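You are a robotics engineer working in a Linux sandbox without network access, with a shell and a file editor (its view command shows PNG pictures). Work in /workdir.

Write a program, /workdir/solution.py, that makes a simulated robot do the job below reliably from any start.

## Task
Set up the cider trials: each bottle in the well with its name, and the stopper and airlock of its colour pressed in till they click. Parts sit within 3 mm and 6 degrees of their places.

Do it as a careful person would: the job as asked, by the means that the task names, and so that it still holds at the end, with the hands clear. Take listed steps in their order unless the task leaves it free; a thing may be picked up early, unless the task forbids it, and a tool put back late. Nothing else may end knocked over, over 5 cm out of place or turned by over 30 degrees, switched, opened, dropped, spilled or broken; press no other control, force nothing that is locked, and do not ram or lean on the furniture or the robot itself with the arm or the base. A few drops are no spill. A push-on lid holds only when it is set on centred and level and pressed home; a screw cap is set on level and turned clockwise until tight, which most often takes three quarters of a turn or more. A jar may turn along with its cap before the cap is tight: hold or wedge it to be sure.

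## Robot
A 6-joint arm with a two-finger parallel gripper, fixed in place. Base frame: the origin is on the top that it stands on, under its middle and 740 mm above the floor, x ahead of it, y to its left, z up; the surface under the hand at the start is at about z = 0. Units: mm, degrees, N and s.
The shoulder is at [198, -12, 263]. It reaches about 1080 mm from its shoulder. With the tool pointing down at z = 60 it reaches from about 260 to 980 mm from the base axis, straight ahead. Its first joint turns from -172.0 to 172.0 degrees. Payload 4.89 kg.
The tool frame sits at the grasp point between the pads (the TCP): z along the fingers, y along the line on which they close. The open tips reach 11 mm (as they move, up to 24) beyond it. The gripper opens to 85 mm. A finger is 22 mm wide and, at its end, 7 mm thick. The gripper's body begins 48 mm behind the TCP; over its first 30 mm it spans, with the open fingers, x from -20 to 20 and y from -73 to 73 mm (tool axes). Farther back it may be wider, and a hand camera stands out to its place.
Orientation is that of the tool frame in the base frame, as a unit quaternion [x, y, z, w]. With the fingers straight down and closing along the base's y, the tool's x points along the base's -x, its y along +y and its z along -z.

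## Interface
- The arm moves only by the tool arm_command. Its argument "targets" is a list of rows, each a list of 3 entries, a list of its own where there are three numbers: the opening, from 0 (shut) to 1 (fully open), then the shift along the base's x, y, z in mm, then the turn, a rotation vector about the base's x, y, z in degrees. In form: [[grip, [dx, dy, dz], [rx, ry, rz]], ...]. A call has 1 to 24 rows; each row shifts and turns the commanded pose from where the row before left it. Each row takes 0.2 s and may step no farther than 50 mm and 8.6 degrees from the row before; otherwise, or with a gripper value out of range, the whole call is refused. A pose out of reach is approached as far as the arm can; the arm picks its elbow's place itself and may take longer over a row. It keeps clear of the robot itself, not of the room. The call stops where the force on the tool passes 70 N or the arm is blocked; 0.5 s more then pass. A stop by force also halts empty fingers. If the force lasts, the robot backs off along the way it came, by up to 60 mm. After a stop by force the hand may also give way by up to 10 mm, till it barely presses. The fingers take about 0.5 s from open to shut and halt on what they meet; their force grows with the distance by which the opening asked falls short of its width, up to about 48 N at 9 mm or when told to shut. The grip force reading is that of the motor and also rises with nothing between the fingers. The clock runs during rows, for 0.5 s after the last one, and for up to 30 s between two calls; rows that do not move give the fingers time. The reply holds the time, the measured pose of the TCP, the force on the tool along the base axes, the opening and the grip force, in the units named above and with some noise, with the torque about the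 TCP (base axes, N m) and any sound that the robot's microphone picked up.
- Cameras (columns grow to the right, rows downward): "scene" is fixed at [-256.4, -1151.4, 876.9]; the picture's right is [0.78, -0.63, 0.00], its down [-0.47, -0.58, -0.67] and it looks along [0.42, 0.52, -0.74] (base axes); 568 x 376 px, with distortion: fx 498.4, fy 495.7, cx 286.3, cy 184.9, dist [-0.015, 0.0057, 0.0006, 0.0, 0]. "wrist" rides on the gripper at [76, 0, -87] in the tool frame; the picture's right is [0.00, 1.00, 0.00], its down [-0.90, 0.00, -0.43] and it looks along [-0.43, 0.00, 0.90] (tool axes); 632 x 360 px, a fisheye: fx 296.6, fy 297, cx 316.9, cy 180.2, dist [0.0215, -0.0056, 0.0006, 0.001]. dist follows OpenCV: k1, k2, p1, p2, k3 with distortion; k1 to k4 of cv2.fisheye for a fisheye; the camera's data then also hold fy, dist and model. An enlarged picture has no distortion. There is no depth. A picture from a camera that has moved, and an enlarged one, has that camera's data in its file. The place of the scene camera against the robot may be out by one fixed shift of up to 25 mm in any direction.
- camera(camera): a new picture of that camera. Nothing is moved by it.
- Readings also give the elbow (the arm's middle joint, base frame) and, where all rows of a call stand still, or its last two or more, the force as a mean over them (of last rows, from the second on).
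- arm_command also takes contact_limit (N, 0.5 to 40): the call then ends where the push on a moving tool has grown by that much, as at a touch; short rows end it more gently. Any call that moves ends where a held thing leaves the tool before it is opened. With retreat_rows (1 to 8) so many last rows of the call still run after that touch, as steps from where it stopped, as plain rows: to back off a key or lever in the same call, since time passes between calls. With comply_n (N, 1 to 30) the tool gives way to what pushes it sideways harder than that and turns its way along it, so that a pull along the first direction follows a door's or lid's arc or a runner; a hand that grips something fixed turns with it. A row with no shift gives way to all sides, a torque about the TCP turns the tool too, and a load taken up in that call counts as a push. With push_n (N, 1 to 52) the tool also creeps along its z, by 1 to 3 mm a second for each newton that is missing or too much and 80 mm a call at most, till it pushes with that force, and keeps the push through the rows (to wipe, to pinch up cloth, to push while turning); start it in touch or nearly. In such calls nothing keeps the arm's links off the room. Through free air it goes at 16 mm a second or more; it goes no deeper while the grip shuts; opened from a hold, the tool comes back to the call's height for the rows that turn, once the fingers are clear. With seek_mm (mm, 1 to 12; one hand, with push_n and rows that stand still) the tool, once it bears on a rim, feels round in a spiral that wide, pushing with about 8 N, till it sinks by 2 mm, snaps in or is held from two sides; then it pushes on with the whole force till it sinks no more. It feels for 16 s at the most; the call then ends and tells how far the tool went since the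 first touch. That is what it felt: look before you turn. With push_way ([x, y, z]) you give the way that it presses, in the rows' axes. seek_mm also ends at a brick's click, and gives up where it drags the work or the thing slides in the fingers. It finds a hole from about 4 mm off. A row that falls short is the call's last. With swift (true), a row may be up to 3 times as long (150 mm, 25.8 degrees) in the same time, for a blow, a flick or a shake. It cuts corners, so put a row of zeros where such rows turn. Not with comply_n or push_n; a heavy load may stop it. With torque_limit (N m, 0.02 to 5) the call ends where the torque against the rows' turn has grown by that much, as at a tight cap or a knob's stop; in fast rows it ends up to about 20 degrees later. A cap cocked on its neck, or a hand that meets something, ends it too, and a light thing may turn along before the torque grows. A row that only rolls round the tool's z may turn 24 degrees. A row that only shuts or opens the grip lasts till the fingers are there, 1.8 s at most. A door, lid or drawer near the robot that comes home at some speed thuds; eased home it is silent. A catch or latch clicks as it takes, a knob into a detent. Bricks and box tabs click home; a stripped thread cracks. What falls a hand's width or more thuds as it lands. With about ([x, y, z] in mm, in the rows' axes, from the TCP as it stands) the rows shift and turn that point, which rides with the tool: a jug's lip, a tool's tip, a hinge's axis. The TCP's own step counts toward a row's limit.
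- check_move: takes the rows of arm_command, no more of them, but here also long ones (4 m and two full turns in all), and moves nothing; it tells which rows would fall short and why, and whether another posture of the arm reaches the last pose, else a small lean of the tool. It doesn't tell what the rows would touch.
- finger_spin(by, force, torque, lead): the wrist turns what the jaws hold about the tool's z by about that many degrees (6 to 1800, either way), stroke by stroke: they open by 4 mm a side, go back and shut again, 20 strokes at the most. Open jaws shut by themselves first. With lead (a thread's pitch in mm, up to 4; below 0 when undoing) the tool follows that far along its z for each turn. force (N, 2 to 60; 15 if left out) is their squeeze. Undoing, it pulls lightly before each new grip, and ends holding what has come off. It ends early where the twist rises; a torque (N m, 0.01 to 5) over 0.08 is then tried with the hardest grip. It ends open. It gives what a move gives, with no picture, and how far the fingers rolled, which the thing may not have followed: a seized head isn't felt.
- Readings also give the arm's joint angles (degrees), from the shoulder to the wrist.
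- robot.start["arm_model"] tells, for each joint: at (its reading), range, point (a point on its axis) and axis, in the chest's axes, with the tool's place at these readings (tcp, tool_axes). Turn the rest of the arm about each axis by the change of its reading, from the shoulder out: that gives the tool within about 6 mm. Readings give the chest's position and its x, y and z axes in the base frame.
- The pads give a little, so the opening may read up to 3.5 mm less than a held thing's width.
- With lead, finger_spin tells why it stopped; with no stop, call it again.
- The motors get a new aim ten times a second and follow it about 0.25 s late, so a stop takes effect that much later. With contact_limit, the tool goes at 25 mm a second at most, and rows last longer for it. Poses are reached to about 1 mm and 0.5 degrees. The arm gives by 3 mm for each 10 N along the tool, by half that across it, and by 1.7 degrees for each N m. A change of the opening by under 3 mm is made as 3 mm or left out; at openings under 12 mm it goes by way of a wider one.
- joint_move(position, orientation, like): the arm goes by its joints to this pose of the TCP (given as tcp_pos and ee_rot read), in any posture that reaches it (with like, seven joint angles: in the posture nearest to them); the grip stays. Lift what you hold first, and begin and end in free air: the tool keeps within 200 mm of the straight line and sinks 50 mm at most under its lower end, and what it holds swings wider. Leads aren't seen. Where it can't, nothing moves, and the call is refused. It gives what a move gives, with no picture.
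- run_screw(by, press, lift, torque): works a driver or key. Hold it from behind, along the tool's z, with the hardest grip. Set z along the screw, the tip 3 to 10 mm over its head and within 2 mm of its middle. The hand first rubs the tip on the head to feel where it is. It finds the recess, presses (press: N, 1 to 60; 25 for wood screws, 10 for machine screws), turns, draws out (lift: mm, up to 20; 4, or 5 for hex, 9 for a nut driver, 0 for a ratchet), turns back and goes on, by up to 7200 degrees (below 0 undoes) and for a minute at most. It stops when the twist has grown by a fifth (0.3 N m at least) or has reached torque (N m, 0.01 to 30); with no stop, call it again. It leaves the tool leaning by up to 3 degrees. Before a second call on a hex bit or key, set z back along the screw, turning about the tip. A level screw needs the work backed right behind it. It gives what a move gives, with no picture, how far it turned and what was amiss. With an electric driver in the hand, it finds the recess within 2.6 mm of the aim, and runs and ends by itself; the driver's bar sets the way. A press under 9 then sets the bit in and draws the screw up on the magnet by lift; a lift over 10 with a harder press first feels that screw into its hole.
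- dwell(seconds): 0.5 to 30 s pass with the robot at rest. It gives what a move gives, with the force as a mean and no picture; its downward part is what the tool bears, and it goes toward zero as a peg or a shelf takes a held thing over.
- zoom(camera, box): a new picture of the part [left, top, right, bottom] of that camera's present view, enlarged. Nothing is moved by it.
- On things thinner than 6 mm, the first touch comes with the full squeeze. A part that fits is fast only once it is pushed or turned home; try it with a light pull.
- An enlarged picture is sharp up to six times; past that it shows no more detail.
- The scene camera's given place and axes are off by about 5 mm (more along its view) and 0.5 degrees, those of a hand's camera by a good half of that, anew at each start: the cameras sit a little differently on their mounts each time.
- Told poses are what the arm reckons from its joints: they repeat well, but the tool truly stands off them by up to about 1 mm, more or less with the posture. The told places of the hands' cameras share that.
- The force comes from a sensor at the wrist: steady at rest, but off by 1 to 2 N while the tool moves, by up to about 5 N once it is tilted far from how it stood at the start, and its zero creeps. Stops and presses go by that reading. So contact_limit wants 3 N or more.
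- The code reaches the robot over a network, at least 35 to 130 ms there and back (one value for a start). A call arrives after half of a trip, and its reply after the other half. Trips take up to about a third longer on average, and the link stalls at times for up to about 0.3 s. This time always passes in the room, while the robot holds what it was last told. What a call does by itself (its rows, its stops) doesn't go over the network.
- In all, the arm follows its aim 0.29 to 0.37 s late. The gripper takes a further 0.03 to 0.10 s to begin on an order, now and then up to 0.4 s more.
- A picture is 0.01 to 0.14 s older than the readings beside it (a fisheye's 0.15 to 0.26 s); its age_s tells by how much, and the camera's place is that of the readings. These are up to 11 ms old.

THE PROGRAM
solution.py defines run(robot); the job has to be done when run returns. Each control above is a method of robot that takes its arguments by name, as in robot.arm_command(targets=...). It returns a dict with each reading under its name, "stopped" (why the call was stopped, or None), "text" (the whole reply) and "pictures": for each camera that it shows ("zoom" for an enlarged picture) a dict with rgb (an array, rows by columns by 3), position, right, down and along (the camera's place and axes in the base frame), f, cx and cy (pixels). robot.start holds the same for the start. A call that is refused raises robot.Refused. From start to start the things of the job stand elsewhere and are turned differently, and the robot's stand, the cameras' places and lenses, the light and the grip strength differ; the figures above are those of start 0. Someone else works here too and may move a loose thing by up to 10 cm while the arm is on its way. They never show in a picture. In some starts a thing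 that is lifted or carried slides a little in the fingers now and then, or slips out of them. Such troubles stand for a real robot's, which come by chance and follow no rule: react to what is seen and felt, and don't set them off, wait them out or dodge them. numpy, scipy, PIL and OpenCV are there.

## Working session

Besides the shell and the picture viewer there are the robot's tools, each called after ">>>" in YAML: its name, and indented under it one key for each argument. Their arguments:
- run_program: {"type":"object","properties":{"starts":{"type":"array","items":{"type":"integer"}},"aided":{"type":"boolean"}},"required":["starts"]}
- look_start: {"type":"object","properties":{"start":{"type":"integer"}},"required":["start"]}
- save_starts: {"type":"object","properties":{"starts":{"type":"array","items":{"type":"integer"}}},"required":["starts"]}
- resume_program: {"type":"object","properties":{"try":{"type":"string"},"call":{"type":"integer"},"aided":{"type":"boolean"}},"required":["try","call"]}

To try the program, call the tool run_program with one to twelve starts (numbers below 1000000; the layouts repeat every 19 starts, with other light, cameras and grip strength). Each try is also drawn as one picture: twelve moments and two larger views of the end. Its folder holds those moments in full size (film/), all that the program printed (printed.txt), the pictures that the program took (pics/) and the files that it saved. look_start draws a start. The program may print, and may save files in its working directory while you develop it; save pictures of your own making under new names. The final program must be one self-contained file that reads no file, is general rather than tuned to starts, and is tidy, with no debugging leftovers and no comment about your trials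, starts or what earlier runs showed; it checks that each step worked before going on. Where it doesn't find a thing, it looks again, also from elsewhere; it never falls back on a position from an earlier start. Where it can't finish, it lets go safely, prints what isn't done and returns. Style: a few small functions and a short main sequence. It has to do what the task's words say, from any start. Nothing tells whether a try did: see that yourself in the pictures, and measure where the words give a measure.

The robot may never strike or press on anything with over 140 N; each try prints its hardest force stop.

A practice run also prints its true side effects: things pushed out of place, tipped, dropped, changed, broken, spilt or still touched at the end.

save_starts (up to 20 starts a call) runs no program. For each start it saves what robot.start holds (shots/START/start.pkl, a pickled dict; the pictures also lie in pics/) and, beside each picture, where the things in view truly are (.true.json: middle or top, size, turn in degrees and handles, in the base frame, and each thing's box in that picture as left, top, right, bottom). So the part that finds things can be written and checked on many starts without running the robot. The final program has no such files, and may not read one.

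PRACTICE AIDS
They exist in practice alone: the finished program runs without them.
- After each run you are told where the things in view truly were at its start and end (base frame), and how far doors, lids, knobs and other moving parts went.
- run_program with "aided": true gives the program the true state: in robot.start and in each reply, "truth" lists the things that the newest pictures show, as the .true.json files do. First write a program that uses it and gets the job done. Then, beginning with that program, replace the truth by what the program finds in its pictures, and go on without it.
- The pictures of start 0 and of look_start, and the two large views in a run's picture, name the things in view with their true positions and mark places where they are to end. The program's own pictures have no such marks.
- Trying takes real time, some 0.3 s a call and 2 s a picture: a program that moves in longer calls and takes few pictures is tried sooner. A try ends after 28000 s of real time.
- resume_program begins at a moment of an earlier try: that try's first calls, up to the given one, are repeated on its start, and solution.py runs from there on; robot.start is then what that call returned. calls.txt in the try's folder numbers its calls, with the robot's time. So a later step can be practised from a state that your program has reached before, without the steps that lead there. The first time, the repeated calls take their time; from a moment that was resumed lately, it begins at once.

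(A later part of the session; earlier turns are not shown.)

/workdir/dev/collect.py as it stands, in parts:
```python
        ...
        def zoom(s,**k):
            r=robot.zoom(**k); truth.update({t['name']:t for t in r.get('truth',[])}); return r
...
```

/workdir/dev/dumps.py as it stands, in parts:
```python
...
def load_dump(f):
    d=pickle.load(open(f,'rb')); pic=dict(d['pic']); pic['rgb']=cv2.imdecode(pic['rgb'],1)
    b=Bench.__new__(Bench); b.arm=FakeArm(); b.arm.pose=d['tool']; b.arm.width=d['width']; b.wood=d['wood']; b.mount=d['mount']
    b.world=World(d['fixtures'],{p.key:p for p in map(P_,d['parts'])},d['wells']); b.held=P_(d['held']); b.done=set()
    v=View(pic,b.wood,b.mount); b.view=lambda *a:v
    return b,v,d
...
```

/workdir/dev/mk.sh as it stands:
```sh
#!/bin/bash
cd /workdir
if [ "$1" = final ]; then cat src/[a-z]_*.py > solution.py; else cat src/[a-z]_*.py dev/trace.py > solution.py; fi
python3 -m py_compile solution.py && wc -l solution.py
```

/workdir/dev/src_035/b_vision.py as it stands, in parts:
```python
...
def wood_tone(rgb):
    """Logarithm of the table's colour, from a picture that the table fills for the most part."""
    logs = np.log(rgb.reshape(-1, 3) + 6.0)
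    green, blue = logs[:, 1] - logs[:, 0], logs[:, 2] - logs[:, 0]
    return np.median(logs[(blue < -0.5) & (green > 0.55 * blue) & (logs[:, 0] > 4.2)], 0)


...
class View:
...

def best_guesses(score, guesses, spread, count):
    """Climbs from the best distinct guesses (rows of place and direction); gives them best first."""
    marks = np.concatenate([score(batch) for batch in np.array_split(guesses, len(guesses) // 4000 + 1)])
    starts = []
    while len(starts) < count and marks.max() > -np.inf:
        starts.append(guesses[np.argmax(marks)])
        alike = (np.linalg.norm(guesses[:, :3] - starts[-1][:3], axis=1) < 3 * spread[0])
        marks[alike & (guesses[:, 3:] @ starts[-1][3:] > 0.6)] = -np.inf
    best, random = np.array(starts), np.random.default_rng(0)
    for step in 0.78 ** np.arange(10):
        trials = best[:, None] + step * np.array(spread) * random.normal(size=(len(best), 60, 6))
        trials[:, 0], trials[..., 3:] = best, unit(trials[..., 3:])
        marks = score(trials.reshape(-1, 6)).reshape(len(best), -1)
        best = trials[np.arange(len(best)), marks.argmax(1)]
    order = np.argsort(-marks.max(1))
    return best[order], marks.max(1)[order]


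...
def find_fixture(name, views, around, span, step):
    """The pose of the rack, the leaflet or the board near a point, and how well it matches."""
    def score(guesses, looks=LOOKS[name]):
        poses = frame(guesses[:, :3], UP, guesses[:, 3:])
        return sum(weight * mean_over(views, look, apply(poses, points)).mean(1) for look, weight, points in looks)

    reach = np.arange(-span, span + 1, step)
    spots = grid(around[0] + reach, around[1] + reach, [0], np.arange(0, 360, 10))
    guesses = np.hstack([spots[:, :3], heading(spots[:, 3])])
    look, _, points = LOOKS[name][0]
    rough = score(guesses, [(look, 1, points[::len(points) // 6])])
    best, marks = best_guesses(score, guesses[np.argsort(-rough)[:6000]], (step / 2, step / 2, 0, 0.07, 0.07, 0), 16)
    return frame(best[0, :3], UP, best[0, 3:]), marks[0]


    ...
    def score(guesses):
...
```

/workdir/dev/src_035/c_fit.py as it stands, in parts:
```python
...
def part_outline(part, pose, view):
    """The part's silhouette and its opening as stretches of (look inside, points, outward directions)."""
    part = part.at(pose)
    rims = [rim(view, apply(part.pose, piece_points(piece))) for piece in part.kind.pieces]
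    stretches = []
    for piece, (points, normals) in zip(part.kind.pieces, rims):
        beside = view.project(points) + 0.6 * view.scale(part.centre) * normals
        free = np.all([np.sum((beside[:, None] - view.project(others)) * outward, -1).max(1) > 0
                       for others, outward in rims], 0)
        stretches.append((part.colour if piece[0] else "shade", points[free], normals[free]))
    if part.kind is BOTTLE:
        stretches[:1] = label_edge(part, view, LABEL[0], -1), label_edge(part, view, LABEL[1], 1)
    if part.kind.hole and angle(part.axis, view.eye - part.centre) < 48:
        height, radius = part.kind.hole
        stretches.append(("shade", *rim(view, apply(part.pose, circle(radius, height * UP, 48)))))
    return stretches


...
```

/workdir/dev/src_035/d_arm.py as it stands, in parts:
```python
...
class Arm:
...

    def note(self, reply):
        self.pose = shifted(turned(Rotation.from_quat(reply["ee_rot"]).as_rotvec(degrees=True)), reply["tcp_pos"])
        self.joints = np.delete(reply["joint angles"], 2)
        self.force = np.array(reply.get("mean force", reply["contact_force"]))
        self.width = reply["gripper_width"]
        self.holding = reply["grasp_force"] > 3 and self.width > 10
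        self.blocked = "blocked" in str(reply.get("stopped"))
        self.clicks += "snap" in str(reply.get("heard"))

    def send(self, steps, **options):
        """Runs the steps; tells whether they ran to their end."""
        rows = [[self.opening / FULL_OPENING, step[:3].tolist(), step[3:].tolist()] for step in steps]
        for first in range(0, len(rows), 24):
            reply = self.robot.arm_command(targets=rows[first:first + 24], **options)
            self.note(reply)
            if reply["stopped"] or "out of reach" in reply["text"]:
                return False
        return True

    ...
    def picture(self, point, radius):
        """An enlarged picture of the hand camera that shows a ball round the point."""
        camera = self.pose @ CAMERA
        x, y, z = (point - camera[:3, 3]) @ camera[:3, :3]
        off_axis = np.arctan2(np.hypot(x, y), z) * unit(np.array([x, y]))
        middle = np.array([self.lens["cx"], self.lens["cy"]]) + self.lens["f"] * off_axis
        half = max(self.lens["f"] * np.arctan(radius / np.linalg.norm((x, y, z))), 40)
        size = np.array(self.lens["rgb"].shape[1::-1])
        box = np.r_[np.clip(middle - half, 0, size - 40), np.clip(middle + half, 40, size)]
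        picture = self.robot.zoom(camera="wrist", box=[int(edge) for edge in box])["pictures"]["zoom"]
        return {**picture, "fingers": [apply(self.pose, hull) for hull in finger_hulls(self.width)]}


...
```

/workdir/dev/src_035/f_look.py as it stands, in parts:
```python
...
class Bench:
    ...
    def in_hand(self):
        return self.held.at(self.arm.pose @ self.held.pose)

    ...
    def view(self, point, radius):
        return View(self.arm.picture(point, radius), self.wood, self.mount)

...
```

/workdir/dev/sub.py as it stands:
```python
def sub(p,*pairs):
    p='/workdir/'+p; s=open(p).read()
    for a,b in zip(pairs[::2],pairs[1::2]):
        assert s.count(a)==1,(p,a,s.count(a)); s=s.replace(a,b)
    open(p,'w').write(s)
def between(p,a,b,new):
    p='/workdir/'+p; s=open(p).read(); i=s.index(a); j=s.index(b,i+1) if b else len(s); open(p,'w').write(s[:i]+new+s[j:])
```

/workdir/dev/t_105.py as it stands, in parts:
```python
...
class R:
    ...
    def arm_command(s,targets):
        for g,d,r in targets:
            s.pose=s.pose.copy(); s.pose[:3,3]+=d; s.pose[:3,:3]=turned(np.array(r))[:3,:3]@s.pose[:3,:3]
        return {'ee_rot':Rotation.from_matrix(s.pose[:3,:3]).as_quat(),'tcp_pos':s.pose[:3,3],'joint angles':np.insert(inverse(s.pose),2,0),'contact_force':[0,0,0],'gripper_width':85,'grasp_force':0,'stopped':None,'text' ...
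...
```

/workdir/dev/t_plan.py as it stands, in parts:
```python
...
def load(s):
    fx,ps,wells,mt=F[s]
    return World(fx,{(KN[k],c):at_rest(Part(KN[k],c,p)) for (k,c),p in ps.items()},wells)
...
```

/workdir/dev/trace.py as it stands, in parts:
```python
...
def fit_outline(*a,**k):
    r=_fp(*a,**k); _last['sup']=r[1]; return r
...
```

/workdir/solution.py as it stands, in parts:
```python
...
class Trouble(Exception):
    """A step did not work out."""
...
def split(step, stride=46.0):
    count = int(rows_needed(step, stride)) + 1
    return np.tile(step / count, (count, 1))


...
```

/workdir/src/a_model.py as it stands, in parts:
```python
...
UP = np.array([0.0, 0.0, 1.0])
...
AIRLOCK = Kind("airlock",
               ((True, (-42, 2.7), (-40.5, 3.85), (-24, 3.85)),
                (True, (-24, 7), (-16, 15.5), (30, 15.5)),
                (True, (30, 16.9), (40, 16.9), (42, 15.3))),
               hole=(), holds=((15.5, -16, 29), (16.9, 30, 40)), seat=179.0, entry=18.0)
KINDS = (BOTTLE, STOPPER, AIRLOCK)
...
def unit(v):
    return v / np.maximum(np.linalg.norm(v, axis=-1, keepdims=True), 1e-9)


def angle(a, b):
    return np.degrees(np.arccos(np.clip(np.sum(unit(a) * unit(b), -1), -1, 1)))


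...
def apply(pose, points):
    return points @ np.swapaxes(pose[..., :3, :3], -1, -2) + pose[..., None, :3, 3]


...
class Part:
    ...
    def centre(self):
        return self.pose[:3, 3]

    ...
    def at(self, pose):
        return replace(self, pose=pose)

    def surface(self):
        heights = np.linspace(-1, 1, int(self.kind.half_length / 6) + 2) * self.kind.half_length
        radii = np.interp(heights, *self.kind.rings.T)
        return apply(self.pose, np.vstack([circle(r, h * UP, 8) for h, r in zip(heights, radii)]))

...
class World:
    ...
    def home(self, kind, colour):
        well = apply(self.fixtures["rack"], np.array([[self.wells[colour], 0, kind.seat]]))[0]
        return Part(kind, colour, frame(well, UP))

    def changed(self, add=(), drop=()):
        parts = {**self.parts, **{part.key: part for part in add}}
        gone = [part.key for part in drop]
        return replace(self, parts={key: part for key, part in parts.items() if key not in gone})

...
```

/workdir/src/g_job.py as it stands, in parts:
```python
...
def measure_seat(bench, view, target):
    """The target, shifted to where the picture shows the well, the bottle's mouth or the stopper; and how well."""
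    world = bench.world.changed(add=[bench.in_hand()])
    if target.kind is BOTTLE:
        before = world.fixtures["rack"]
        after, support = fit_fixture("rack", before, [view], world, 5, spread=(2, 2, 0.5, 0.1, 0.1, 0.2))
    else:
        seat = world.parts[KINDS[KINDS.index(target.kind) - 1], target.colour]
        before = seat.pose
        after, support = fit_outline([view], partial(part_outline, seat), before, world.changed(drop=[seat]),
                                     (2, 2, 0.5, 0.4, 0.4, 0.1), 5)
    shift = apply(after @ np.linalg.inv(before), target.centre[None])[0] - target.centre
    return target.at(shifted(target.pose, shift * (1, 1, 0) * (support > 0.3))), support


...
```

```bash
cd /workdir; export PYTHONPATH=dev:$PYTHONPATH OPENBLAS_NUM_THREADS=1; python3 - <<'EOF'
from sub import sub
sub('src/b_vision.py',
'''    logs = np.log(rgb.reshape(-1, 3) + 6.0)
''','''    logs = np.log(rgb.reshape(-1, 3)[::11] + 6.0)
''',
'''def best_guesses(score, guesses, spread, count):
''','''def in_batches(score, guesses):
    """Scores many guesses with little memory."""
    return np.concatenate([score(batch) for batch in np.array_split(guesses, len(guesses) // 2000 + 1)])


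def best_guesses(score, guesses, spread, count):
''',
'''    marks = np.concatenate([score(batch) for batch in np.array_split(guesses, len(guesses) // 4000 + 1)])
    starts = []
''','''    marks, starts = in_batches(score, guesses), []
''',
'''    rough = score(guesses, [(look, 1, points[::len(points) // 6])])
''','''    rough = in_batches(partial(score, looks=[(look, 1, points[::len(points) // 6])]), guesses)
''')
sub('src/c_fit.py',
'''    part = part.at(pose)
    rims =''','''    part = part.at(pose)
    if angle(part.surface() - view.eye, view.told[:3, 2]).max() > 80:
        return []
    rims =''')
EOF
python3 dev/t_mem.py runs/040_start105 1 | tail -1;  python3 dev/t_105.py runs/040_start105 1; sed -n '/^\[24[0-9] /,$p' runs/040_start108/trace.txt | grep -E "best_tr|held|seat|enter|seek|sight_part" | cut -c1-190 | head -40
```

```text
{'wood_tone': (11, 34), 'colour_maps': (30, 206), 'find_fixture': (26, 136), 'vantage_points': (19, 189), 'find_route': (3, 173), 'fit_fixture': (2, 192), 'find_part': (32, 137), 'best_transfer': (66, 77), 'spare_places': (0, 11), 'best_shove': (4, 15)} 307
rack 5.3 302 rim 368
fix 7.1 302 rim 371
red bottle 0.51 [ 275. -178.   68.] 8.8 302 rim 109
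yellow bottle 0.47 [  74. -344.   68.] 10.9 302 rim 108
green bottle 0.50 [ 330. -282.   68.] 12.9 302 rim 95
[245 467s] best_transfer yellow airlock c46 w31+16 phi60 tilt32 (3.1s)
[248 476s] sight_part yellow airlock moved[-1.7 -0.1 -0.2] sup0.90 at[ 117.  -405.1   16.6] tilt88 
[255 492s]   held [ 0.9  1.   0.2 -0.2  0.5  0.3] sup0.80 w31.6 g28.5  at[ 257.5 -449.   226.6] tilt1
[255 492s] measure_seat [-0.6  3.   0. ] sup0.71 
[259 514s]     cmd {'push_n': 14, 'seek_mm': 5, 'push_way': [0, 0, -1]} [259.4, -424.6, 204.6] F [-3.0, -1.2, 10.4] w 31.6 29.2   the tool went since the first touch: [1.8, 4.5, 0.4]
[259 514s] enter False left[ 2.   4.8 16.4] F[-1.7  0.6  9.7] 
[262 517s]   held [ 2.4 -0.   1.4  0.   1.5 -0. ] sup0.82 w31.6 g28.8  at[ 256.7 -449.   224.8] tilt2
[262 517s] measure_seat [-0.5  2.4  0. ] sup0.70 
[264 522s] enter True left[-0.2 -0.7 -0.6] F[-1.8 -0.3  4.5] 
[275 532s] sight_part yellow airlock moved[-0.7 -4.8 -1.3] sup0.82 at[ 256.  -453.5  178.4] tilt0 
[280 541s] best_transfer red airlock c41 w31+16 phi70 tilt19 
[283 550s] sight_part red airlock moved[-1.4  0.4 -0.4] sup0.89 at[ 390.3 -565.3   16.2] tilt90 
[292 568s]   held [-1.1 -1.3 -0.  -0.3 -0.8  0.8] sup0.80 w31.9 g29.8  at[ 257.  -357.8  228.4] tilt1
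[292 568s] measure_seat [1.6 0.5 0. ] sup0.72 
[297 591s]     cmd {'push_n': 14, 'seek_mm': 5, 'push_way': [0, 0, -1]} [279.0, -366.0, 199.7] F [-4.2, -2.4, 9.2] w 31.9 29.1   the tool went since the first touch: [4.9, -2.1, 0.5]
[297 591s] enter False left[ 4.9 -2.7 17.3] F[-3.2 -3.4 11.5] 
[300 594s]   held [ 0.  -0.4 -0.3 -0.  -1.   0. ] sup0.79 w31.9 g28.6  at[ 257.4 -358.9  228.3] tilt1
[300 594s] measure_seat [0.4 0.5 0. ] sup0.79 
[304 616s]     cmd {'push_n': 14, 'seek_mm': 5, 'push_way': [0, 0, -1]} [277.7, -363.0, 199.6] F [-4.5, -2.4, 11.8] w 31.9 28.9   the tool went since the first touch: [4.8, 0.8, 0.6]
[304 616s] enter False left[ 5.2  0.7 17. ] F[-3.1 -2.9 11.5] 
[307 618s]   held [ 0.3  0.2 -0.1 -0.  -0.4 -0. ] sup0.78 w31.9 g28.4  at[ 256.3 -359.2  227.9] tilt0
[307 618s] measure_seat [0.5 0.5 0. ] sup0.81 
[313 637s]     cmd {'push_n': 14, 'seek_mm': 5, 'push_way': [0, 0, -1]} [268.3, -362.5, 182.1] F [-3.5, -3.4, 6.5] w 31.9 28.8  stopped in row 3: it sank and bears again, or is held from two
[314 637s]   held [-0.2 -0.2 -0.1 -0.  -0.   0.1] sup0.65 w31.9 g28.8  at[ 253.3 -357.3  179.8] tilt1
[314 637s] measure_seat [-1.4  0.8  0. ] sup0.53 
[314 637s] stands_in_seat True 
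[314 637s] enter True left[-4.2  0.7 -0.9] F[-3.2 -2.9 11. ] 
[324 648s] sight_part red airlock moved[-3.6  2.1 -1. ] sup0.83 at[ 253.4 -356.7  179.1] tilt0 
[327 656s] sight_part red airlock moved[-0.   0.  -0.3] sup0.61 at[ 257.  -358.7  179.9] tilt0 
[328 656s] sight_part yellow airlock moved[-0.4  0.6  0. ] sup0.79 at[ 256.3 -448.1  179.7] tilt0 
[329 656s] sight_part green airlock moved[ 0.1  0.4 -0.5] sup0.63 at[ 256.5 -538.4  178.7] tilt0 
```

```bash
cd /workdir; grep -h measure_rack runs/040*/trace.txt | cut -c1-90; grep -E "best_tr|held|measure_seat|enter|sight_part" runs/040_start108/trace.txt | head -42 | cut -c1-140; cd runs/040_start108; python3 - <<'EOF'
import cv2,numpy as np
ims=[cv2.imread(f) for f in ['v255_held.jpg','v300_held.jpg','v324_sight.jpg']]
cv2.imwrite('/tmp/m.png',np.hstack([cv2.resize(i,(int(i.shape[1]*480/i.shape[0]),480)) for i in ims]))
EOF
```

```text
[21 38s] measure_rack sup0.86 [ 306.  -449.5   -0.1] [-0.1  0.4 -1.9 -0.1  0.   0. ] {'red
[21 37s] measure_rack sup0.89 [ 205.8 -600.8    0.2] [-1.9 -0.4  0.8 -0.2  0.1  0. ] {'red
[21 35s] measure_rack sup0.89 [ 155.5 -551.9   -0.1] [-2.1 -1.2  5.   0.1  0.4 -0.1] {'red
[21 38s] measure_rack sup0.87 [ 304.1 -551.3   -0.1] [ 0.4  1.1  5.8 -0.3  0.1 -0. ] {'red
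[21 34s] measure_rack sup0.87 [ 205.1 -402.    -1.1] [ 1.8 -2.  -0.2 -0.   0.4 -0. ] {'red
[21 41s] measure_rack sup0.91 [ 463.3 -243.3    0. ] [-1.1 -0.2 -1.3 -0.3  0.2 -0. ] {'red
[21 38s] measure_rack sup0.76 [ 256.6 -447.8    0.7] [ 0.6 -2.7  1.4 -0.2 -0.   0.4] {'red
[21 37s] measure_rack sup0.87 [ 303.  -450.8    0.5] [ 0.7 -3.4 -6.3 -0.3  0.1  0. ] {'red
[21 40s] measure_rack sup0.90 [ 533.5 -244.9   -0.6] [ 0.5  2.8 -2.7 -0.2  0.5  0.2] {'red
[21 38s] measure_rack sup0.84 [ 428.3 -207.3    0.3] [-0.4 -0.  -1.1 -0.   0.2 -0.4] {'red
[21 40s] measure_rack sup0.90 [ 499.2 -278.    -0.1] [-1.7 -1.1 -1.5  0.2  0.2  0.2] {'red
[21 40s] measure_rack sup0.90 [ 306.1 -449.2   -0.2] [ 2.7  2.9  0.5 -0.1  0.2 -0. ] {'red
[26 68s] best_transfer green bottle c20 w28+16 phi0 tilt0 (3.9s)
[29 81s] sight_part green bottle moved[-0.7 -1.   0.5] sup0.78 at[ 408.8 -472.4   68. ] tilt0 
[35 91s]   held [ 0.6  0.8 -1.4  0.6 -0.4  0. ] sup0.73 w29.1 g32.1  at[ 256.4 -537.2  135. ] tilt1
[35 91s] measure_seat [-0.7 -0.3  0. ] sup0.93 
[38 97s] enter True left[0.3 0.1 1.8] F[ 0.6 -0.7 -2.2] 
[41 100s] sight_part green bottle moved[-0.8  1.5  0.4] sup0.65 at[ 255.6 -536.7   76.1] tilt0 
[46 105s] best_transfer yellow bottle c26 w28+16 phi10 tilt10 (3.2s)
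[49 117s] sight_part yellow bottle moved[-0.9 -1.7 -0.8] sup0.69 at[ 123.7 -299.3   66.7] tilt0 
[57 130s]   held [ 0.8  1.4  0.2 -0.6  2.   0.2] sup0.71 w28.8 g29.5  at[ 259.6 -448.1  133.4] tilt2
[57 130s] measure_seat [-0.8  0.3  0. ] sup0.94 
[60 137s] enter True left[-0.1 -0.4 -1.3] F[ 0.3 -0.4 -3.1] 
[63 140s] sight_part yellow bottle moved[-0.8 -2.3 -2.5] sup0.53 at[ 255.8 -450.5   73.7] tilt0 
[68 146s] best_transfer red bottle c19 w28+16 phi0 tilt0 (3.8s)
[71 156s] sight_part red bottle moved[ 1.1 -1.2  0.8] sup0.81 at[ 411.8 -379.9   68.3] tilt0 
[77 167s]   held [ 0.6  1.  -0.5  0.1 -0.5  0. ] sup0.69 w28.8 g29.0  at[ 257.6 -357.6  135.6] tilt0
[77 167s] measure_seat [-0.1  0.3  0. ] sup0.86 
[80 173s] enter True left[ 0.1 -0.2  0.7] F[ 0.5 -0.1 -2.9] 
[83 176s] sight_part red bottle moved[0.1 1.1 0.1] sup0.69 at[ 257.  -357.2   76.8] tilt0 
[88 182s] best_transfer green stopper NONE 
[88 182s] best_transfer green stopper NONE 
[88 182s] best_transfer green stopper c40 w18+16 phi100 tilt62 ASIDE (3.5s)
[91 197s] sight_part green stopper moved[-0.4 -2.1  1. ] sup0.87 at[ 260.5 -646.3   18.3] tilt158 
[97 209s]   held [0. 0. 0. 0. 0. 0.] sup0.10 w14.9 g9.7  at[ 396.9 -367.9   57.8] tilt90
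[108 226s] best_transfer yellow stopper c31 w28+16 phi0 tilt0 (3.7s)
[111 235s] sight_part yellow stopper moved[0.3 0.7 0.6] sup0.89 at[  61.2 -742.2   13.6] tilt0 
[117 246s]   held [-0.5  1.3  0.8 -0.1 -1.2  0. ] sup0.80 w24.8 g9.8  at[ 258.  -448.8  185.4] tilt1
[117 246s] measure_seat [-1.1  0.1  0. ] sup0.57 
[119 250s] enter True left[-0.1 -0.3  0.7] F[0.5 1.  0.7] 
[130 261s] sight_part yellow stopper moved[-1.5  1.4  0.6] sup0.82 at[ 255.2 -447.2  143.3] tilt0 
[135 266s] best_transfer red stopper c31 w28+16 phi0 tilt0 (3.9s)
[138 276s] sight_part red stopper moved[ 0.8 -1.2  0.7] sup0.89 at[ 305.1 -674.7   13.7] tilt0 
[145 288s]     cmd {} [298.3, -631.6, 185.1] F [0.5, 0.1, -0.7] w 22.3 0.1 thud stopped in row 5: the held thing left the tool 
[160 324s] best_transfer green stopper NONE 
[160 324s] best_transfer green stopper c52 w28+16 phi-90 tilt14 
[163 334s] sight_part green stopper moved[-2.1 -0.4  0.3] sup0.85 at[ 395.6 -362.2   14.7] tilt90 
[170 348s]   held [-0.2 -0.   2.   0.   0.8  0. ] sup0.83 w24.5 g8.3  at[ 257.5 -537.1  186.6] tilt1
[170 348s] measure_seat [-0.7 -0.1  0. ] sup0.64 
[172 353s] enter True left[-0.3 -0.2  2.9] F[-1.4 -3.5  3.5] 
[183 364s] sight_part green stopper moved[-1.3 -0.5  1.4] sup0.79 at[ 255.1 -539.1  143.6] tilt0 
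[188 371s] best_transfer red stopper c31 w28+16 phi0 tilt0 (3.8s)
[191 382s] sight_part red stopper moved[-0.1 -0.1  0.7] sup0.89 at[ 304.2 -673.6   13.7] tilt0 
[197 394s]   held [ 0.5  0.9  0.8 -0.  -0.9  0. ] sup0.80 w24.8 g8.6  at[ 257.7 -357.8  186.5] tilt1
```

View /tmp/m.png

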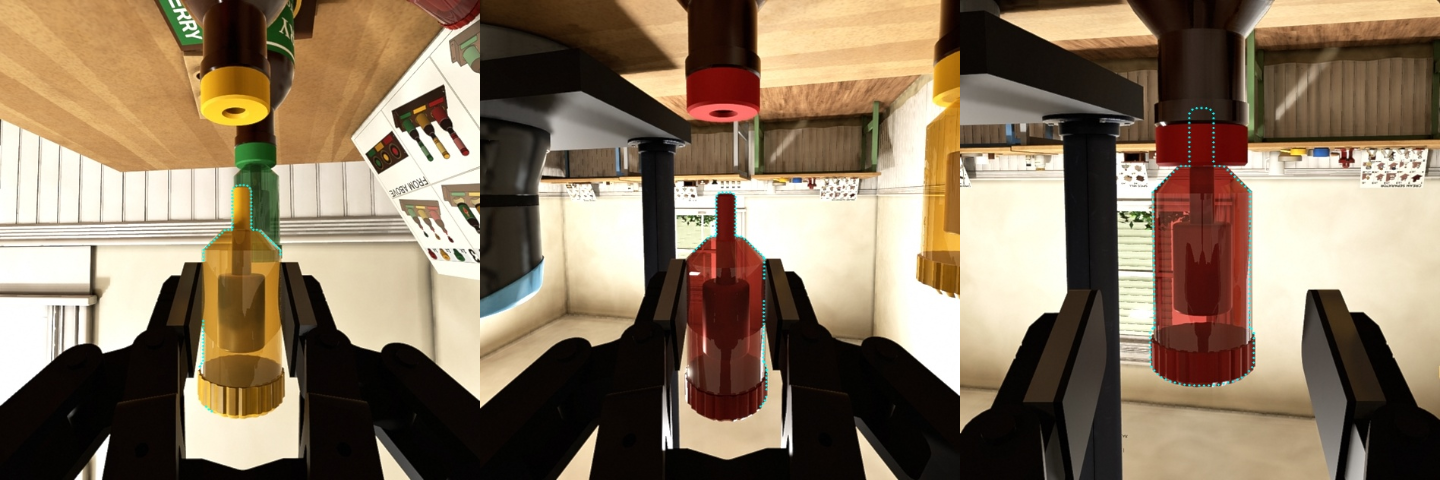

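```bash
cd /workdir; export PYTHONPATH=dev:$PYTHONPATH OPENBLAS_NUM_THREADS=1; cat dev/dumps.py; cat > dev/t_seat.py <<'EOF'
from dumps import *
rows=[]
for f in sorted(glob.glob('runs/03[57]*/d*_held.pkl')+glob.glob('runs/040*/d*_held.pkl')):
    d=pickle.load(open(f,'rb'))
    if d['held'][0]=='bottle': continue
    b=load_dump(f); b=b[0] if isinstance(b,tuple) else b
    p=b.in_hand(); home=b.world.home(*p.key)
    if np.hypot(*(p.centre-home.centre)[:2])>15 or p.centre[2]-home.centre[2]<15: continue
    seat=b.world.parts[KINDS[KINDS.index(p.kind)-1],p.colour]; W=b.world.changed(add=[p],drop=[seat]); v=b.v
    s=seat.centre+seat.kind.half_length*UP-v.eye; el=np.degrees(np.arcsin(-unit(s)[2])); h=unit(s*(1,1,0)); out=[]
    for z in (0.5,1.2,2.5):
        a,sup=fit_outline([v],partial(part_outline,seat),seat.pose,W,(2,2,z,.4,.4,.1),5)
        sh=apply(a@np.linalg.inv(seat.pose),home.centre[None])[0]-home.centre; out+=[sh@h,sh@np.cross(UP,h),sh[2]]
    if sup>0.3: rows.append([p.kind is AIRLOCK,el]+out)
R=np.array(rows,float)
for k in (0,1):
  for lo,hi in ((0,30),(30,45),(45,60),(60,91)):
    m=(R[:,0]==k)&(R[:,1]>=lo)&(R[:,1]<hi)
    if m.any(): print(k,lo,hi,m.sum(),'mean',R[m,2:].mean(0),'\n             sd  ',R[m,2:].std(0),'max depth',abs(R[m,2::3]).max(0))
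EOF
```

```text
from lib import *
KN={k.name:k for k in KINDS}
def P_(t): return Part(KN[t[0]],t[1],t[2]) if t is not None else None
class FakeArm: pass
def load_dump(f):
    d=pickle.load(open(f,'rb')); pic=dict(d['pic']); pic['rgb']=cv2.imdecode(pic['rgb'],1)
    b=Bench.__new__(Bench); b.arm=FakeArm(); b.arm.pose=d['tool']; b.arm.width=d['width']; b.wood=d['wood']; b.mount=d['mount']
    b.world=World(d['fixtures'],{p.key:p for p in map(P_,d['parts'])},d['wells']); b.held=P_(d['held']); b.done=set()
    v=View(pic,b.wood,b.mount); b.view=lambda *a:v
    return b,v,d
def terr(p,d):
    t=d['truth'].get(NAMES.get(str(p),str(p))); return (p.centre-t['centre'],t['tilt']) if t else (np.zeros(3)*np.nan,-1)
def over(v,parts): 
    im=v.rgb.copy()
    for p in parts:
        for _,Q,_ in part_outline(p,p.pose,v): dots(im,v,Q[v.shows(Q)],(0,255,255))
    return im
```

```bash
cd /workdir; export PYTHONPATH=dev:$PYTHONPATH OPENBLAS_NUM_THREADS=1; sed -i 's/b=load_dump(f); b=b\[0\] if isinstance(b,tuple) else b/b,v,_=load_dump(f)/; s/; v=b.v$//' dev/t_seat.py; python3 dev/t_seat.py
```

```text
0 0 30 1 mean [0.66 0.71 0.02 0.6  0.75 0.03 0.64 0.74 0.04] 
             sd   [0. 0. 0. 0. 0. 0. 0. 0. 0.] max depth [0.66 0.6  0.64]
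0 30 45 4 mean [-0.83  0.56  0.15 -1.26  0.49  0.52 -1.63  0.23  0.9 ] 
             sd   [0.7  0.82 0.08 0.88 0.75 0.28 1.03 0.66 0.36] max depth [1.29 1.9  2.43]
0 45 60 15 mean [-0.47  0.09  0.1  -0.66  0.09  0.34 -0.86  0.09  0.57] 
             sd   [0.53 0.55 0.1  0.5  0.55 0.37 0.62 0.57 0.97] max depth [1.41 1.53 1.8 ]
0 60 91 96 mean [-0.35 -0.14  0.02 -0.38 -0.14  0.03 -0.31 -0.15 -0.17] 
             sd   [0.85 0.77 0.15 0.84 0.76 0.61 0.93 0.76 1.43] max depth [4.26 3.61 2.42]
1 0 30 15 mean [-1.22 -0.59 -0.04 -1.19 -0.59 -0.03 -1.19 -0.59 -0.02] 
             sd   [0.74 0.57 0.27 0.68 0.57 0.54 0.73 0.57 0.65] max depth [2.88 2.18 2.29]
1 30 45 21 mean [-0.87  0.14  0.14 -1.24  0.14  0.42 -1.53  0.14  0.65] 
             sd   [1.3  0.9  0.08 1.17 0.9  0.24 1.01 0.9  0.4 ] max depth [3.12 2.94 2.73]
1 45 60 63 mean [0.97 0.46 0.07 0.76 0.46 0.34 0.37 0.46 0.85] 
             sd   [0.69 0.63 0.05 0.6  0.63 0.23 0.44 0.63 0.53] max depth [3.11 2.61 1.61]
1 60 91 10 mean [ 0.74  0.92  0.14  0.46  0.92  0.66 -0.01  0.91  1.63] 
             sd   [0.56 0.77 0.09 0.47 0.77 0.4  0.43 0.76 0.75] max depth [1.7  1.09 0.84]
```

```bash
cd /workdir; export PYTHONPATH=dev:$PYTHONPATH OPENBLAS_NUM_THREADS=1; python3 - <<'EOF'
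from sub import sub
sub('src/g_job.py','(2, 2, 0.5, 0.4, 0.4, 0.1), 5)','(2, 2, 1, 0.4, 0.4, 0.1), 5)')
EOF
dev/mk.sh final; python3 - <<'EOF'
import ast,collections
src=open('solution.py').read(); T=ast.parse(src)
loads=collections.Counter([n.id for n in ast.walk(T) if isinstance(n,ast.Name) and isinstance(n.ctx,ast.Load)]+[n.attr for n in ast.walk(T) if isinstance(n,ast.Attribute) and isinstance(n.ctx,ast.Load)])
defs=[n.name for n in ast.walk(T) if isinstance(n,(ast.FunctionDef,ast.ClassDef))]+[n.id for n in ast.walk(T) if isinstance(n,ast.Name) and isinstance(n.ctx,ast.Store)]+[(a.asname or a.name) for n in ast.walk(T) if isinstance(n,(ast.Import,ast.ImportFrom)) for a in n.names]+[n.attr for n in ast.walk(T) if isinstance(n,ast.Attribute) and isinstance(n.ctx,ast.Store)]
print('unused',sorted({d for d in defs if not loads[d]}))
for f in ast.walk(T):
    if isinstance(f,ast.FunctionDef):
        used={n.id for n in ast.walk(f) if isinstance(n,ast.Name) and isinstance(n.ctx,ast.Load)}
        un=[a.arg for a in f.args.args if a.arg not in used and a.arg!='self']+[n.id for n in ast.walk(f) if isinstance(n,ast.Name) and isinstance(n.ctx,ast.Store) and n.id not in used and n.id!='_']
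        if un: print(f.name,un)
import builtins
print('undefined',[k for k in {n.id for n in ast.walk(T) if isinstance(n,ast.Name)} if k not in set(defs)|set(dir(builtins))|{a.arg for n in ast.walk(T) if isinstance(n,ast.arguments) for a in n.args+[x for x in (n.vararg,n.kwarg) if x]}|{'trouble'}])
print('longest line',max(map(len,src.split('\n'))),'longest fn',max((f.end_lineno-f.lineno,f.name) for f in ast.walk(T) if isinstance(f,ast.FunctionDef)))
EOF
grep -nE "open\(|truth|pickle|imwrite|start [0-9]|trial" solution.py; grep -n "print(" solution.py
```

```text
1601 solution.py
unused ['_', '__init__', '__str__']
undefined []
longest line 124 longest fn (23, 'find_route')
1:"""Set up the cider trials: bottles into their wells, then the stoppers, then the airlocks.
512:        trials = best[:, None] + step * np.array(spread) * random.normal(size=(len(best), 60, 6))
513:        trials[:, 0], trials[..., 3:] = best, unit(trials[..., 3:])
514:        marks = score(trials.reshape(-1, 6)).reshape(len(best), -1)
515:        best = trials[np.arange(len(best)), marks.argmax(1)]
1220:            print(f"Looking again: {trouble}")
1586:            print(f"{key[1]} {key[0].name}: {trouble}")
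1598:        print(f"Stopped: {trouble}")
1601:            print(f"Not done: the {colour} {kind.name} is not home.")
```

```bash
cd /workdir; export PYTHONPATH=dev:$PYTHONPATH OPENBLAS_NUM_THREADS=1; python3 - <<'EOF'
from sub import sub
sub('src/d_arm.py',
'''    def note(self, reply):
''','''    def call(self, control, **arguments):
        try:
            return control(**arguments)
        except self.robot.Refused as refusal:
            raise Trouble(f"the robot refused a call: {refusal}") from refusal

    def note(self, reply):
''',
'self.robot.arm_command(targets=rows','self.call(self.robot.arm_command, targets=rows',
'self.robot.zoom(camera="wrist", box=','self.call(self.robot.zoom, camera="wrist", box=')
sub('src/b_vision.py','''        trials = best[:, None]''','''        nearby = best[:, None]''','''        trials[:, 0], trials[..., 3:] = best, unit(trials[..., 3:])
        marks = score(trials.reshape(-1, 6)).reshape(len(best), -1)
        best = trials[''','''        nearby[:, 0], nearby[..., 3:] = best, unit(nearby[..., 3:])
        marks = score(nearby.reshape(-1, 6)).reshape(len(best), -1)
        best = nearby[''')
EOF
dev/mk.sh final; md5sum solution.py
```

```text
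1607 solution.py
3147c8cd2d4c07bbc110e17482663565  solution.py
```

>>> run_program:
  starts: [200,201,202,203,204,205,206,207,208,209]

```text
start 200: the program ran to its end; ended at 597 s after 334 calls; force stops 0; side effects: none; picture: runs/042_start200/film.png
truly, at the start (base frame, mm): sweet cider bottle middle [274.0, -178.0, 68.0], turned -110.0 degrees; dry cider bottle middle [74.0, -342.0, 68.0], turned -136.0 degrees; perry bottle middle [329.0, -281.0, 68.0], turned -156.0 degrees; red stopper middle [291.0, -516.0, 13.0], turned -155.0 degrees; red airlock middle [278.0, -429.0, 16.0], turned 102.0 degrees; yellow stopper middle [-19.0, -554.0, 13.0], turned -12.0 degrees; yellow airlock middle [186.0, -558.0, 24.0], turned -71.0 degrees; green stopper middle [16.0, -421.0, 13.0], turned 32.0 degrees; green airlock middle [34.0, -641.0, 16.0], turned -109.0 degrees; airlock board middle [185.0, -665.0, 13.0], turned -90.0 degrees; leaflet middle [428.0, -752.0, 133.0], turned -92.0 degrees
truly, at the end (base frame, mm): sweet cider bottle middle [206.0, -310.0, 76.0], turned -56.0 degrees; dry cider bottle middle [205.0, -400.0, 76.0], turned -36.0 degrees; perry bottle middle [205.0, -489.0, 76.0], turned 37.0 degrees; red stopper middle [206.0, -310.0, 142.0], turned -28.0 degrees; red airlock middle [206.0, -310.0, 179.0], turned -30.0 degrees; yellow stopper middle [205.0, -400.0, 142.0], turned 15.0 degrees; yellow airlock middle [205.0, -400.0, 179.0], turned -29.0 degrees; green stopper middle [205.0, -489.0, 142.0], turned -82.0 degrees; green airlock middle [205.0, -489.0, 179.0], turned -126.0 degrees
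red stopper: the fingers didn't get hold of it

start 201: the program ran to its end; ended at 522 s after 271 calls; force stops 0; side effects: none; picture: runs/042_start201/film.png
truly, at the start (base frame, mm): sweet cider bottle middle [248.0, -382.0, 68.0], turned 180.0 degrees; dry cider bottle middle [373.0, -384.0, 68.0], turned -133.0 degrees; perry bottle middle [440.0, -96.0, 68.0], turned -169.0 degrees; red stopper middle [813.0, -473.0, 13.0], turned 137.0 degrees; red airlock middle [443.0, -347.0, 16.0], turned -41.0 degrees; yellow stopper middle [688.0, -582.0, 13.0], turned 64.0 degrees; yellow airlock middle [614.0, -275.0, 16.0], turned 148.0 degrees; green stopper middle [577.0, -366.0, 14.0], turned -180.0 degrees; green airlock middle [499.0, -450.0, 16.0], turned 172.0 degrees; demerara jar middle [385.0, 300.0, 63.0], turned -51.0 degrees; raisins jar middle [294.0, 378.0, 63.0], turned -37.0 degrees; leaflet middle [763.0, -186.0, 133.0], turned -36.0 degrees
truly, at the end (base frame, mm): sweet cider bottle middle [399.0, -180.0, 76.0], turned 106.0 degrees; dry cider bottle middle [462.0, -244.0, 76.0], turned 135.0 degrees; perry bottle middle [527.0, -309.0, 76.0], turned 54.0 degrees; red stopper middle [399.0, -180.0, 142.0], turned -65.0 degrees; red airlock middle [399.0, -180.0, 179.0], turned -124.0 degrees; yellow stopper middle [462.0, -244.0, 142.0], turned -43.0 degrees; yellow airlock middle [462.0, -244.0, 179.0], turned 118.0 degrees; green stopper middle [527.0, -309.0, 142.0], turned -124.0 degrees; green airlock middle [527.0, -309.0, 179.0], turned -111.0 degrees

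start 202: the program ran to its end; ended at 467 s after 261 calls; force stops 0; side effects: none; picture: runs/042_start202/film.png
truly, at the start (base frame, mm): sweet cider bottle middle [299.0, -458.0, 68.0], turned 158.0 degrees; dry cider bottle middle [-36.0, -442.0, 68.0], turned 148.0 degrees; perry bottle middle [18.0, -554.0, 68.0], turned 174.0 degrees; red stopper middle [101.0, -969.0, 13.0], turned -39.0 degrees; red airlock middle [310.0, -577.0, 16.0], turned 166.0 degrees; yellow stopper middle [146.0, -894.0, 19.0], turned -26.0 degrees; yellow airlock middle [71.0, -766.0, 16.0], turned -124.0 degrees; green stopper middle [48.0, -867.0, 13.0], turned -130.0 degrees; green airlock middle [47.0, -661.0, 16.0], turned 80.0 degrees; airlock board middle [142.0, -821.0, 13.0], turned -89.0 degrees
truly, at the end (base frame, mm): sweet cider bottle middle [155.0, -459.0, 76.0], turned 53.0 degrees; dry cider bottle middle [155.0, -549.0, 76.0], turned -139.0 degrees; perry bottle middle [156.0, -639.0, 76.0], turned 121.0 degrees; red stopper middle [155.0, -459.0, 142.0], turned -72.0 degrees; red airlock middle [155.0, -459.0, 179.0], turned -149.0 degrees; yellow stopper middle [155.0, -549.0, 142.0], turned -128.0 degrees; yellow airlock middle [155.0, -549.0, 179.0], turned -163.0 degrees; green stopper middle [156.0, -639.0, 142.0], turned -172.0 degrees; green airlock middle [156.0, -639.0, 179.0], turned 59.0 degrees

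start 203: the program ran to its end; ended at 555 s after 327 calls; force stops 0; side effects: none; picture: runs/042_start203/film.png
truly, at the start (base frame, mm): sweet cider bottle middle [411.0, -382.0, 68.0], turned -106.0 degrees; dry cider bottle middle [124.0, -301.0, 68.0], turned -25.0 degrees; perry bottle middle [408.0, -474.0, 68.0], turned -100.0 degrees; red stopper middle [305.0, -676.0, 13.0], turned -52.0 degrees; red airlock middle [391.0, -567.0, 16.0], turned 142.0 degrees; yellow stopper middle [61.0, -745.0, 13.0], turned 83.0 degrees; yellow airlock middle [117.0, -407.0, 16.0], turned -162.0 degrees; green stopper middle [261.0, -646.0, 17.0], turned 110.0 degrees; green airlock middle [80.0, -655.0, 16.0], turned -34.0 degrees; demerara jar middle [585.0, -10.0, 63.0], turned -96.0 degrees
truly, at the end (base frame, mm): sweet cider bottle middle [255.0, -359.0, 76.0], turned -35.0 degrees; dry cider bottle middle [255.0, -449.0, 76.0], turned 85.0 degrees; perry bottle middle [256.0, -540.0, 76.0], turned -125.0 degrees; red stopper middle [255.0, -359.0, 142.0], turned 24.0 degrees; red airlock middle [255.0, -359.0, 179.0], turned 155.0 degrees; yellow stopper middle [255.0, -449.0, 142.0], turned 74.0 degrees; yellow airlock middle [255.0, -449.0, 179.0], turned 74.0 degrees; green stopper middle [256.0, -540.0, 142.0], turned 30.0 degrees; green airlock middle [256.0, -540.0, 179.0], turned -143.0 degrees
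red airlock: it is no longer where it was

start 204: the program ran to its end; ended at 404 s after 241 calls; force stops 0; side effects: none; picture: runs/042_start204/film.png
truly, at the start (base frame, mm): sweet cider bottle middle [300.0, -179.0, 68.0], turned 140.0 degrees; dry cider bottle middle [438.0, -85.0, 68.0], turned -99.0 degrees; perry bottle middle [365.0, -39.0, 68.0], turned -40.0 degrees; red stopper middle [610.0, -675.0, 13.0], turned 113.0 degrees; red airlock middle [720.0, -438.0, 16.0], turned -80.0 degrees; yellow stopper middle [672.0, -403.0, 13.0], turned -39.0 degrees; yellow airlock middle [767.0, -478.0, 16.0], turned 38.0 degrees; green stopper middle [708.0, -631.0, 13.0], turned -100.0 degrees; green airlock middle [577.0, -219.0, 16.0], turned -129.0 degrees
truly, at the end (base frame, mm): sweet cider bottle middle [399.0, -250.0, 76.0], turned 161.0 degrees; dry cider bottle middle [463.0, -314.0, 76.0], turned 0.0 degrees; perry bottle middle [527.0, -378.0, 76.0], turned -102.0 degrees; red stopper middle [399.0, -250.0, 142.0], turned -178.0 degrees; red airlock middle [399.0, -250.0, 179.0], turned -120.0 degrees; yellow stopper middle [463.0, -314.0, 142.0], turned -126.0 degrees; yellow airlock middle [463.0, -314.0, 179.0], turned -114.0 degrees; green stopper middle [527.0, -378.0, 142.0], turned -116.0 degrees; green airlock middle [527.0, -378.0, 179.0], turned -119.0 degrees

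start 205: the program ran to its end; ended at 461 s after 274 calls; force stops 0; side effects: none; picture: runs/042_start205/film.png
truly, at the start (base frame, mm): sweet cider bottle middle [392.0, -257.0, 68.0], turned -27.0 degrees; dry cider bottle middle [169.0, -386.0, 68.0], turned -112.0 degrees; perry bottle middle [200.0, -242.0, 68.0], turned 119.0 degrees; red stopper middle [475.0, -389.0, 13.0], turned 179.0 degrees; red airlock middle [240.0, -711.0, 48.0], turned 104.0 degrees; yellow stopper middle [187.0, -545.0, 13.0], turned 102.0 degrees; yellow airlock middle [185.0, -487.0, 16.0], turned 145.0 degrees; green stopper middle [359.0, -651.0, 13.0], turned -147.0 degrees; green airlock middle [128.0, -659.0, 16.0], turned 71.0 degrees; airlock board middle [239.0, -734.0, 13.0], turned -73.0 degrees
truly, at the end (base frame, mm): sweet cider bottle middle [305.0, -359.0, 76.0], turned 5.0 degrees; dry cider bottle middle [305.0, -449.0, 76.0], turned 126.0 degrees; perry bottle middle [305.0, -540.0, 76.0], turned 118.0 degrees; red stopper middle [305.0, -359.0, 142.0], turned 132.0 degrees; red airlock middle [305.0, -359.0, 179.0], turned -7.0 degrees; yellow stopper middle [305.0, -449.0, 142.0], turned -104.0 degrees; yellow airlock middle [305.0, -449.0, 179.0], turned -150.0 degrees; green stopper middle [305.0, -540.0, 142.0], turned 0.0 degrees; green airlock middle [305.0, -540.0, 179.0], turned -129.0 degrees

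start 206: the program ran to its end; ended at 553 s after 301 calls; force stops 0; side effects: none; picture: runs/042_start206/film.png
truly, at the start (base frame, mm): sweet cider bottle middle [384.0, 35.0, 68.0], turned -123.0 degrees; dry cider bottle middle [193.0, -234.0, 68.0], turned 5.0 degrees; perry bottle middle [343.0, -380.0, 68.0], turned 2.0 degrees; red stopper middle [544.0, -164.0, 13.0], turned 137.0 degrees; red airlock middle [738.0, -445.0, 16.0], turned -130.0 degrees; yellow stopper middle [534.0, -104.0, 13.0], turned 21.0 degrees; yellow airlock middle [683.0, -370.0, 16.0], turned 34.0 degrees; green stopper middle [601.0, -349.0, 12.0], turned 2.0 degrees; green airlock middle [618.0, -538.0, 16.0], turned -42.0 degrees
truly, at the end (base frame, mm): sweet cider bottle middle [399.0, -180.0, 76.0], turned 85.0 degrees; dry cider bottle middle [463.0, -243.0, 76.0], turned 144.0 degrees; perry bottle middle [527.0, -307.0, 76.0], turned 121.0 degrees; red stopper middle [399.0, -180.0, 142.0], turned -143.0 degrees; red airlock middle [399.0, -180.0, 179.0], turned -91.0 degrees; yellow stopper middle [463.0, -243.0, 142.0], turned 60.0 degrees; yellow airlock middle [463.0, -243.0, 179.0], turned 1.0 degrees; green stopper middle [527.0, -307.0, 142.0], turned -117.0 degrees; green airlock middle [527.0, -307.0, 179.0], turned -67.0 degrees

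start 207: the program ran to its end; ended at 439 s after 256 calls; force stops 0; side effects: none; picture: runs/042_start207/film.png
truly, at the start (base frame, mm): sweet cider bottle middle [544.0, -65.0, 68.0], turned 85.0 degrees; dry cider bottle middle [378.0, 106.0, 68.0], turned -156.0 degrees; perry bottle middle [286.0, -182.0, 68.0], turned 169.0 degrees; red stopper middle [805.0, -381.0, 13.0], turned -148.0 degrees; red airlock middle [687.0, -187.0, 16.0], turned 107.0 degrees; yellow stopper middle [542.0, -409.0, 13.0], turned 42.0 degrees; yellow airlock middle [739.0, -625.0, 16.0], turned 56.0 degrees; green stopper middle [837.0, -581.0, 13.0], turned -77.0 degrees; green airlock middle [620.0, -190.0, 16.0], turned -113.0 degrees
truly, at the end (base frame, mm): sweet cider bottle middle [469.0, -180.0, 76.0], turned 139.0 degrees; dry cider bottle middle [533.0, -243.0, 76.0], turned -115.0 degrees; perry bottle middle [598.0, -307.0, 76.0], turned 5.0 degrees; red stopper middle [469.0, -180.0, 142.0], turned 99.0 degrees; red airlock middle [469.0, -180.0, 179.0], turned 112.0 degrees; yellow stopper middle [533.0, -243.0, 142.0], turned 91.0 degrees; yellow airlock middle [533.0, -243.0, 179.0], turned -175.0 degrees; green stopper middle [598.0, -307.0, 142.0], turned 51.0 degrees; green airlock middle [598.0, -307.0, 179.0], turned -99.0 degrees

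start 208: the program ran to its end; ended at 530 s after 294 calls; force stops 0; side effects: none; picture: runs/042_start208/film.png
truly, at the start (base frame, mm): sweet cider bottle middle [221.0, -251.0, 68.0], turned 49.0 degrees; dry cider bottle middle [442.0, -59.0, 68.0], turned -179.0 degrees; perry bottle middle [390.0, 30.0, 68.0], turned 135.0 degrees; red stopper middle [342.0, -318.0, 13.0], turned 85.0 degrees; red airlock middle [637.0, -387.0, 16.0], turned -73.0 degrees; yellow stopper middle [755.0, -388.0, 13.0], turned -26.0 degrees; yellow airlock middle [422.0, -210.0, 37.0], turned -122.0 degrees; green stopper middle [585.0, -217.0, 13.0], turned 156.0 degrees; green airlock middle [594.0, -391.0, 16.0], turned -6.0 degrees; airlock board middle [559.0, -496.0, 13.0], turned -45.0 degrees
truly, at the end (base frame, mm): sweet cider bottle middle [365.0, -145.0, 76.0], turned 127.0 degrees; dry cider bottle middle [427.0, -208.0, 76.0], turned -117.0 degrees; perry bottle middle [492.0, -273.0, 76.0], turned 105.0 degrees; red stopper middle [365.0, -145.0, 142.0], turned -32.0 degrees; red airlock middle [365.0, -145.0, 179.0], turned -121.0 degrees; yellow stopper middle [427.0, -208.0, 142.0], turned 22.0 degrees; yellow airlock middle [427.0, -208.0, 179.0], turned 104.0 degrees; green stopper middle [492.0, -273.0, 142.0], turned 49.0 degrees; green airlock middle [492.0, -273.0, 179.0], turned -130.0 degrees

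start 209: the program ran to its end; ended at 677 s after 375 calls; force stops 0; side effects: none; picture: runs/042_start209/film.png
truly, at the start (base frame, mm): sweet cider bottle middle [158.0, -330.0, 68.0], turned -150.0 degrees; dry cider bottle middle [-74.0, -581.0, 68.0], turned 91.0 degrees; perry bottle middle [27.0, -545.0, 68.0], turned -41.0 degrees; red stopper middle [179.0, -725.0, 12.0], turned -139.0 degrees; red airlock middle [226.0, -591.0, 16.0], turned -116.0 degrees; yellow stopper middle [273.0, -792.0, 13.0], turned 53.0 degrees; yellow airlock middle [256.0, -936.0, 16.0], turned 52.0 degrees; green stopper middle [255.0, -684.0, 13.0], turned -54.0 degrees; green airlock middle [-2.0, -792.0, 16.0], turned -89.0 degrees
truly, at the end (base frame, mm): sweet cider bottle middle [155.0, -460.0, 76.0], turned -57.0 degrees; dry cider bottle middle [156.0, -549.0, 76.0], turned -152.0 degrees; perry bottle middle [156.0, -640.0, 76.0], turned -83.0 degrees; red stopper middle [155.0, -460.0, 142.0], turned 93.0 degrees; red airlock middle [155.0, -460.0, 179.0], turned 74.0 degrees; yellow stopper middle [156.0, -549.0, 142.0], turned 99.0 degrees; yellow airlock middle [156.0, -549.0, 179.0], turned -179.0 degrees; green stopper middle [156.0, -640.0, 142.0], turned -42.0 degrees; green airlock middle [156.0, -640.0, 179.0], turned -160.0 degrees
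green stopper: the fingers didn't get hold of it
```

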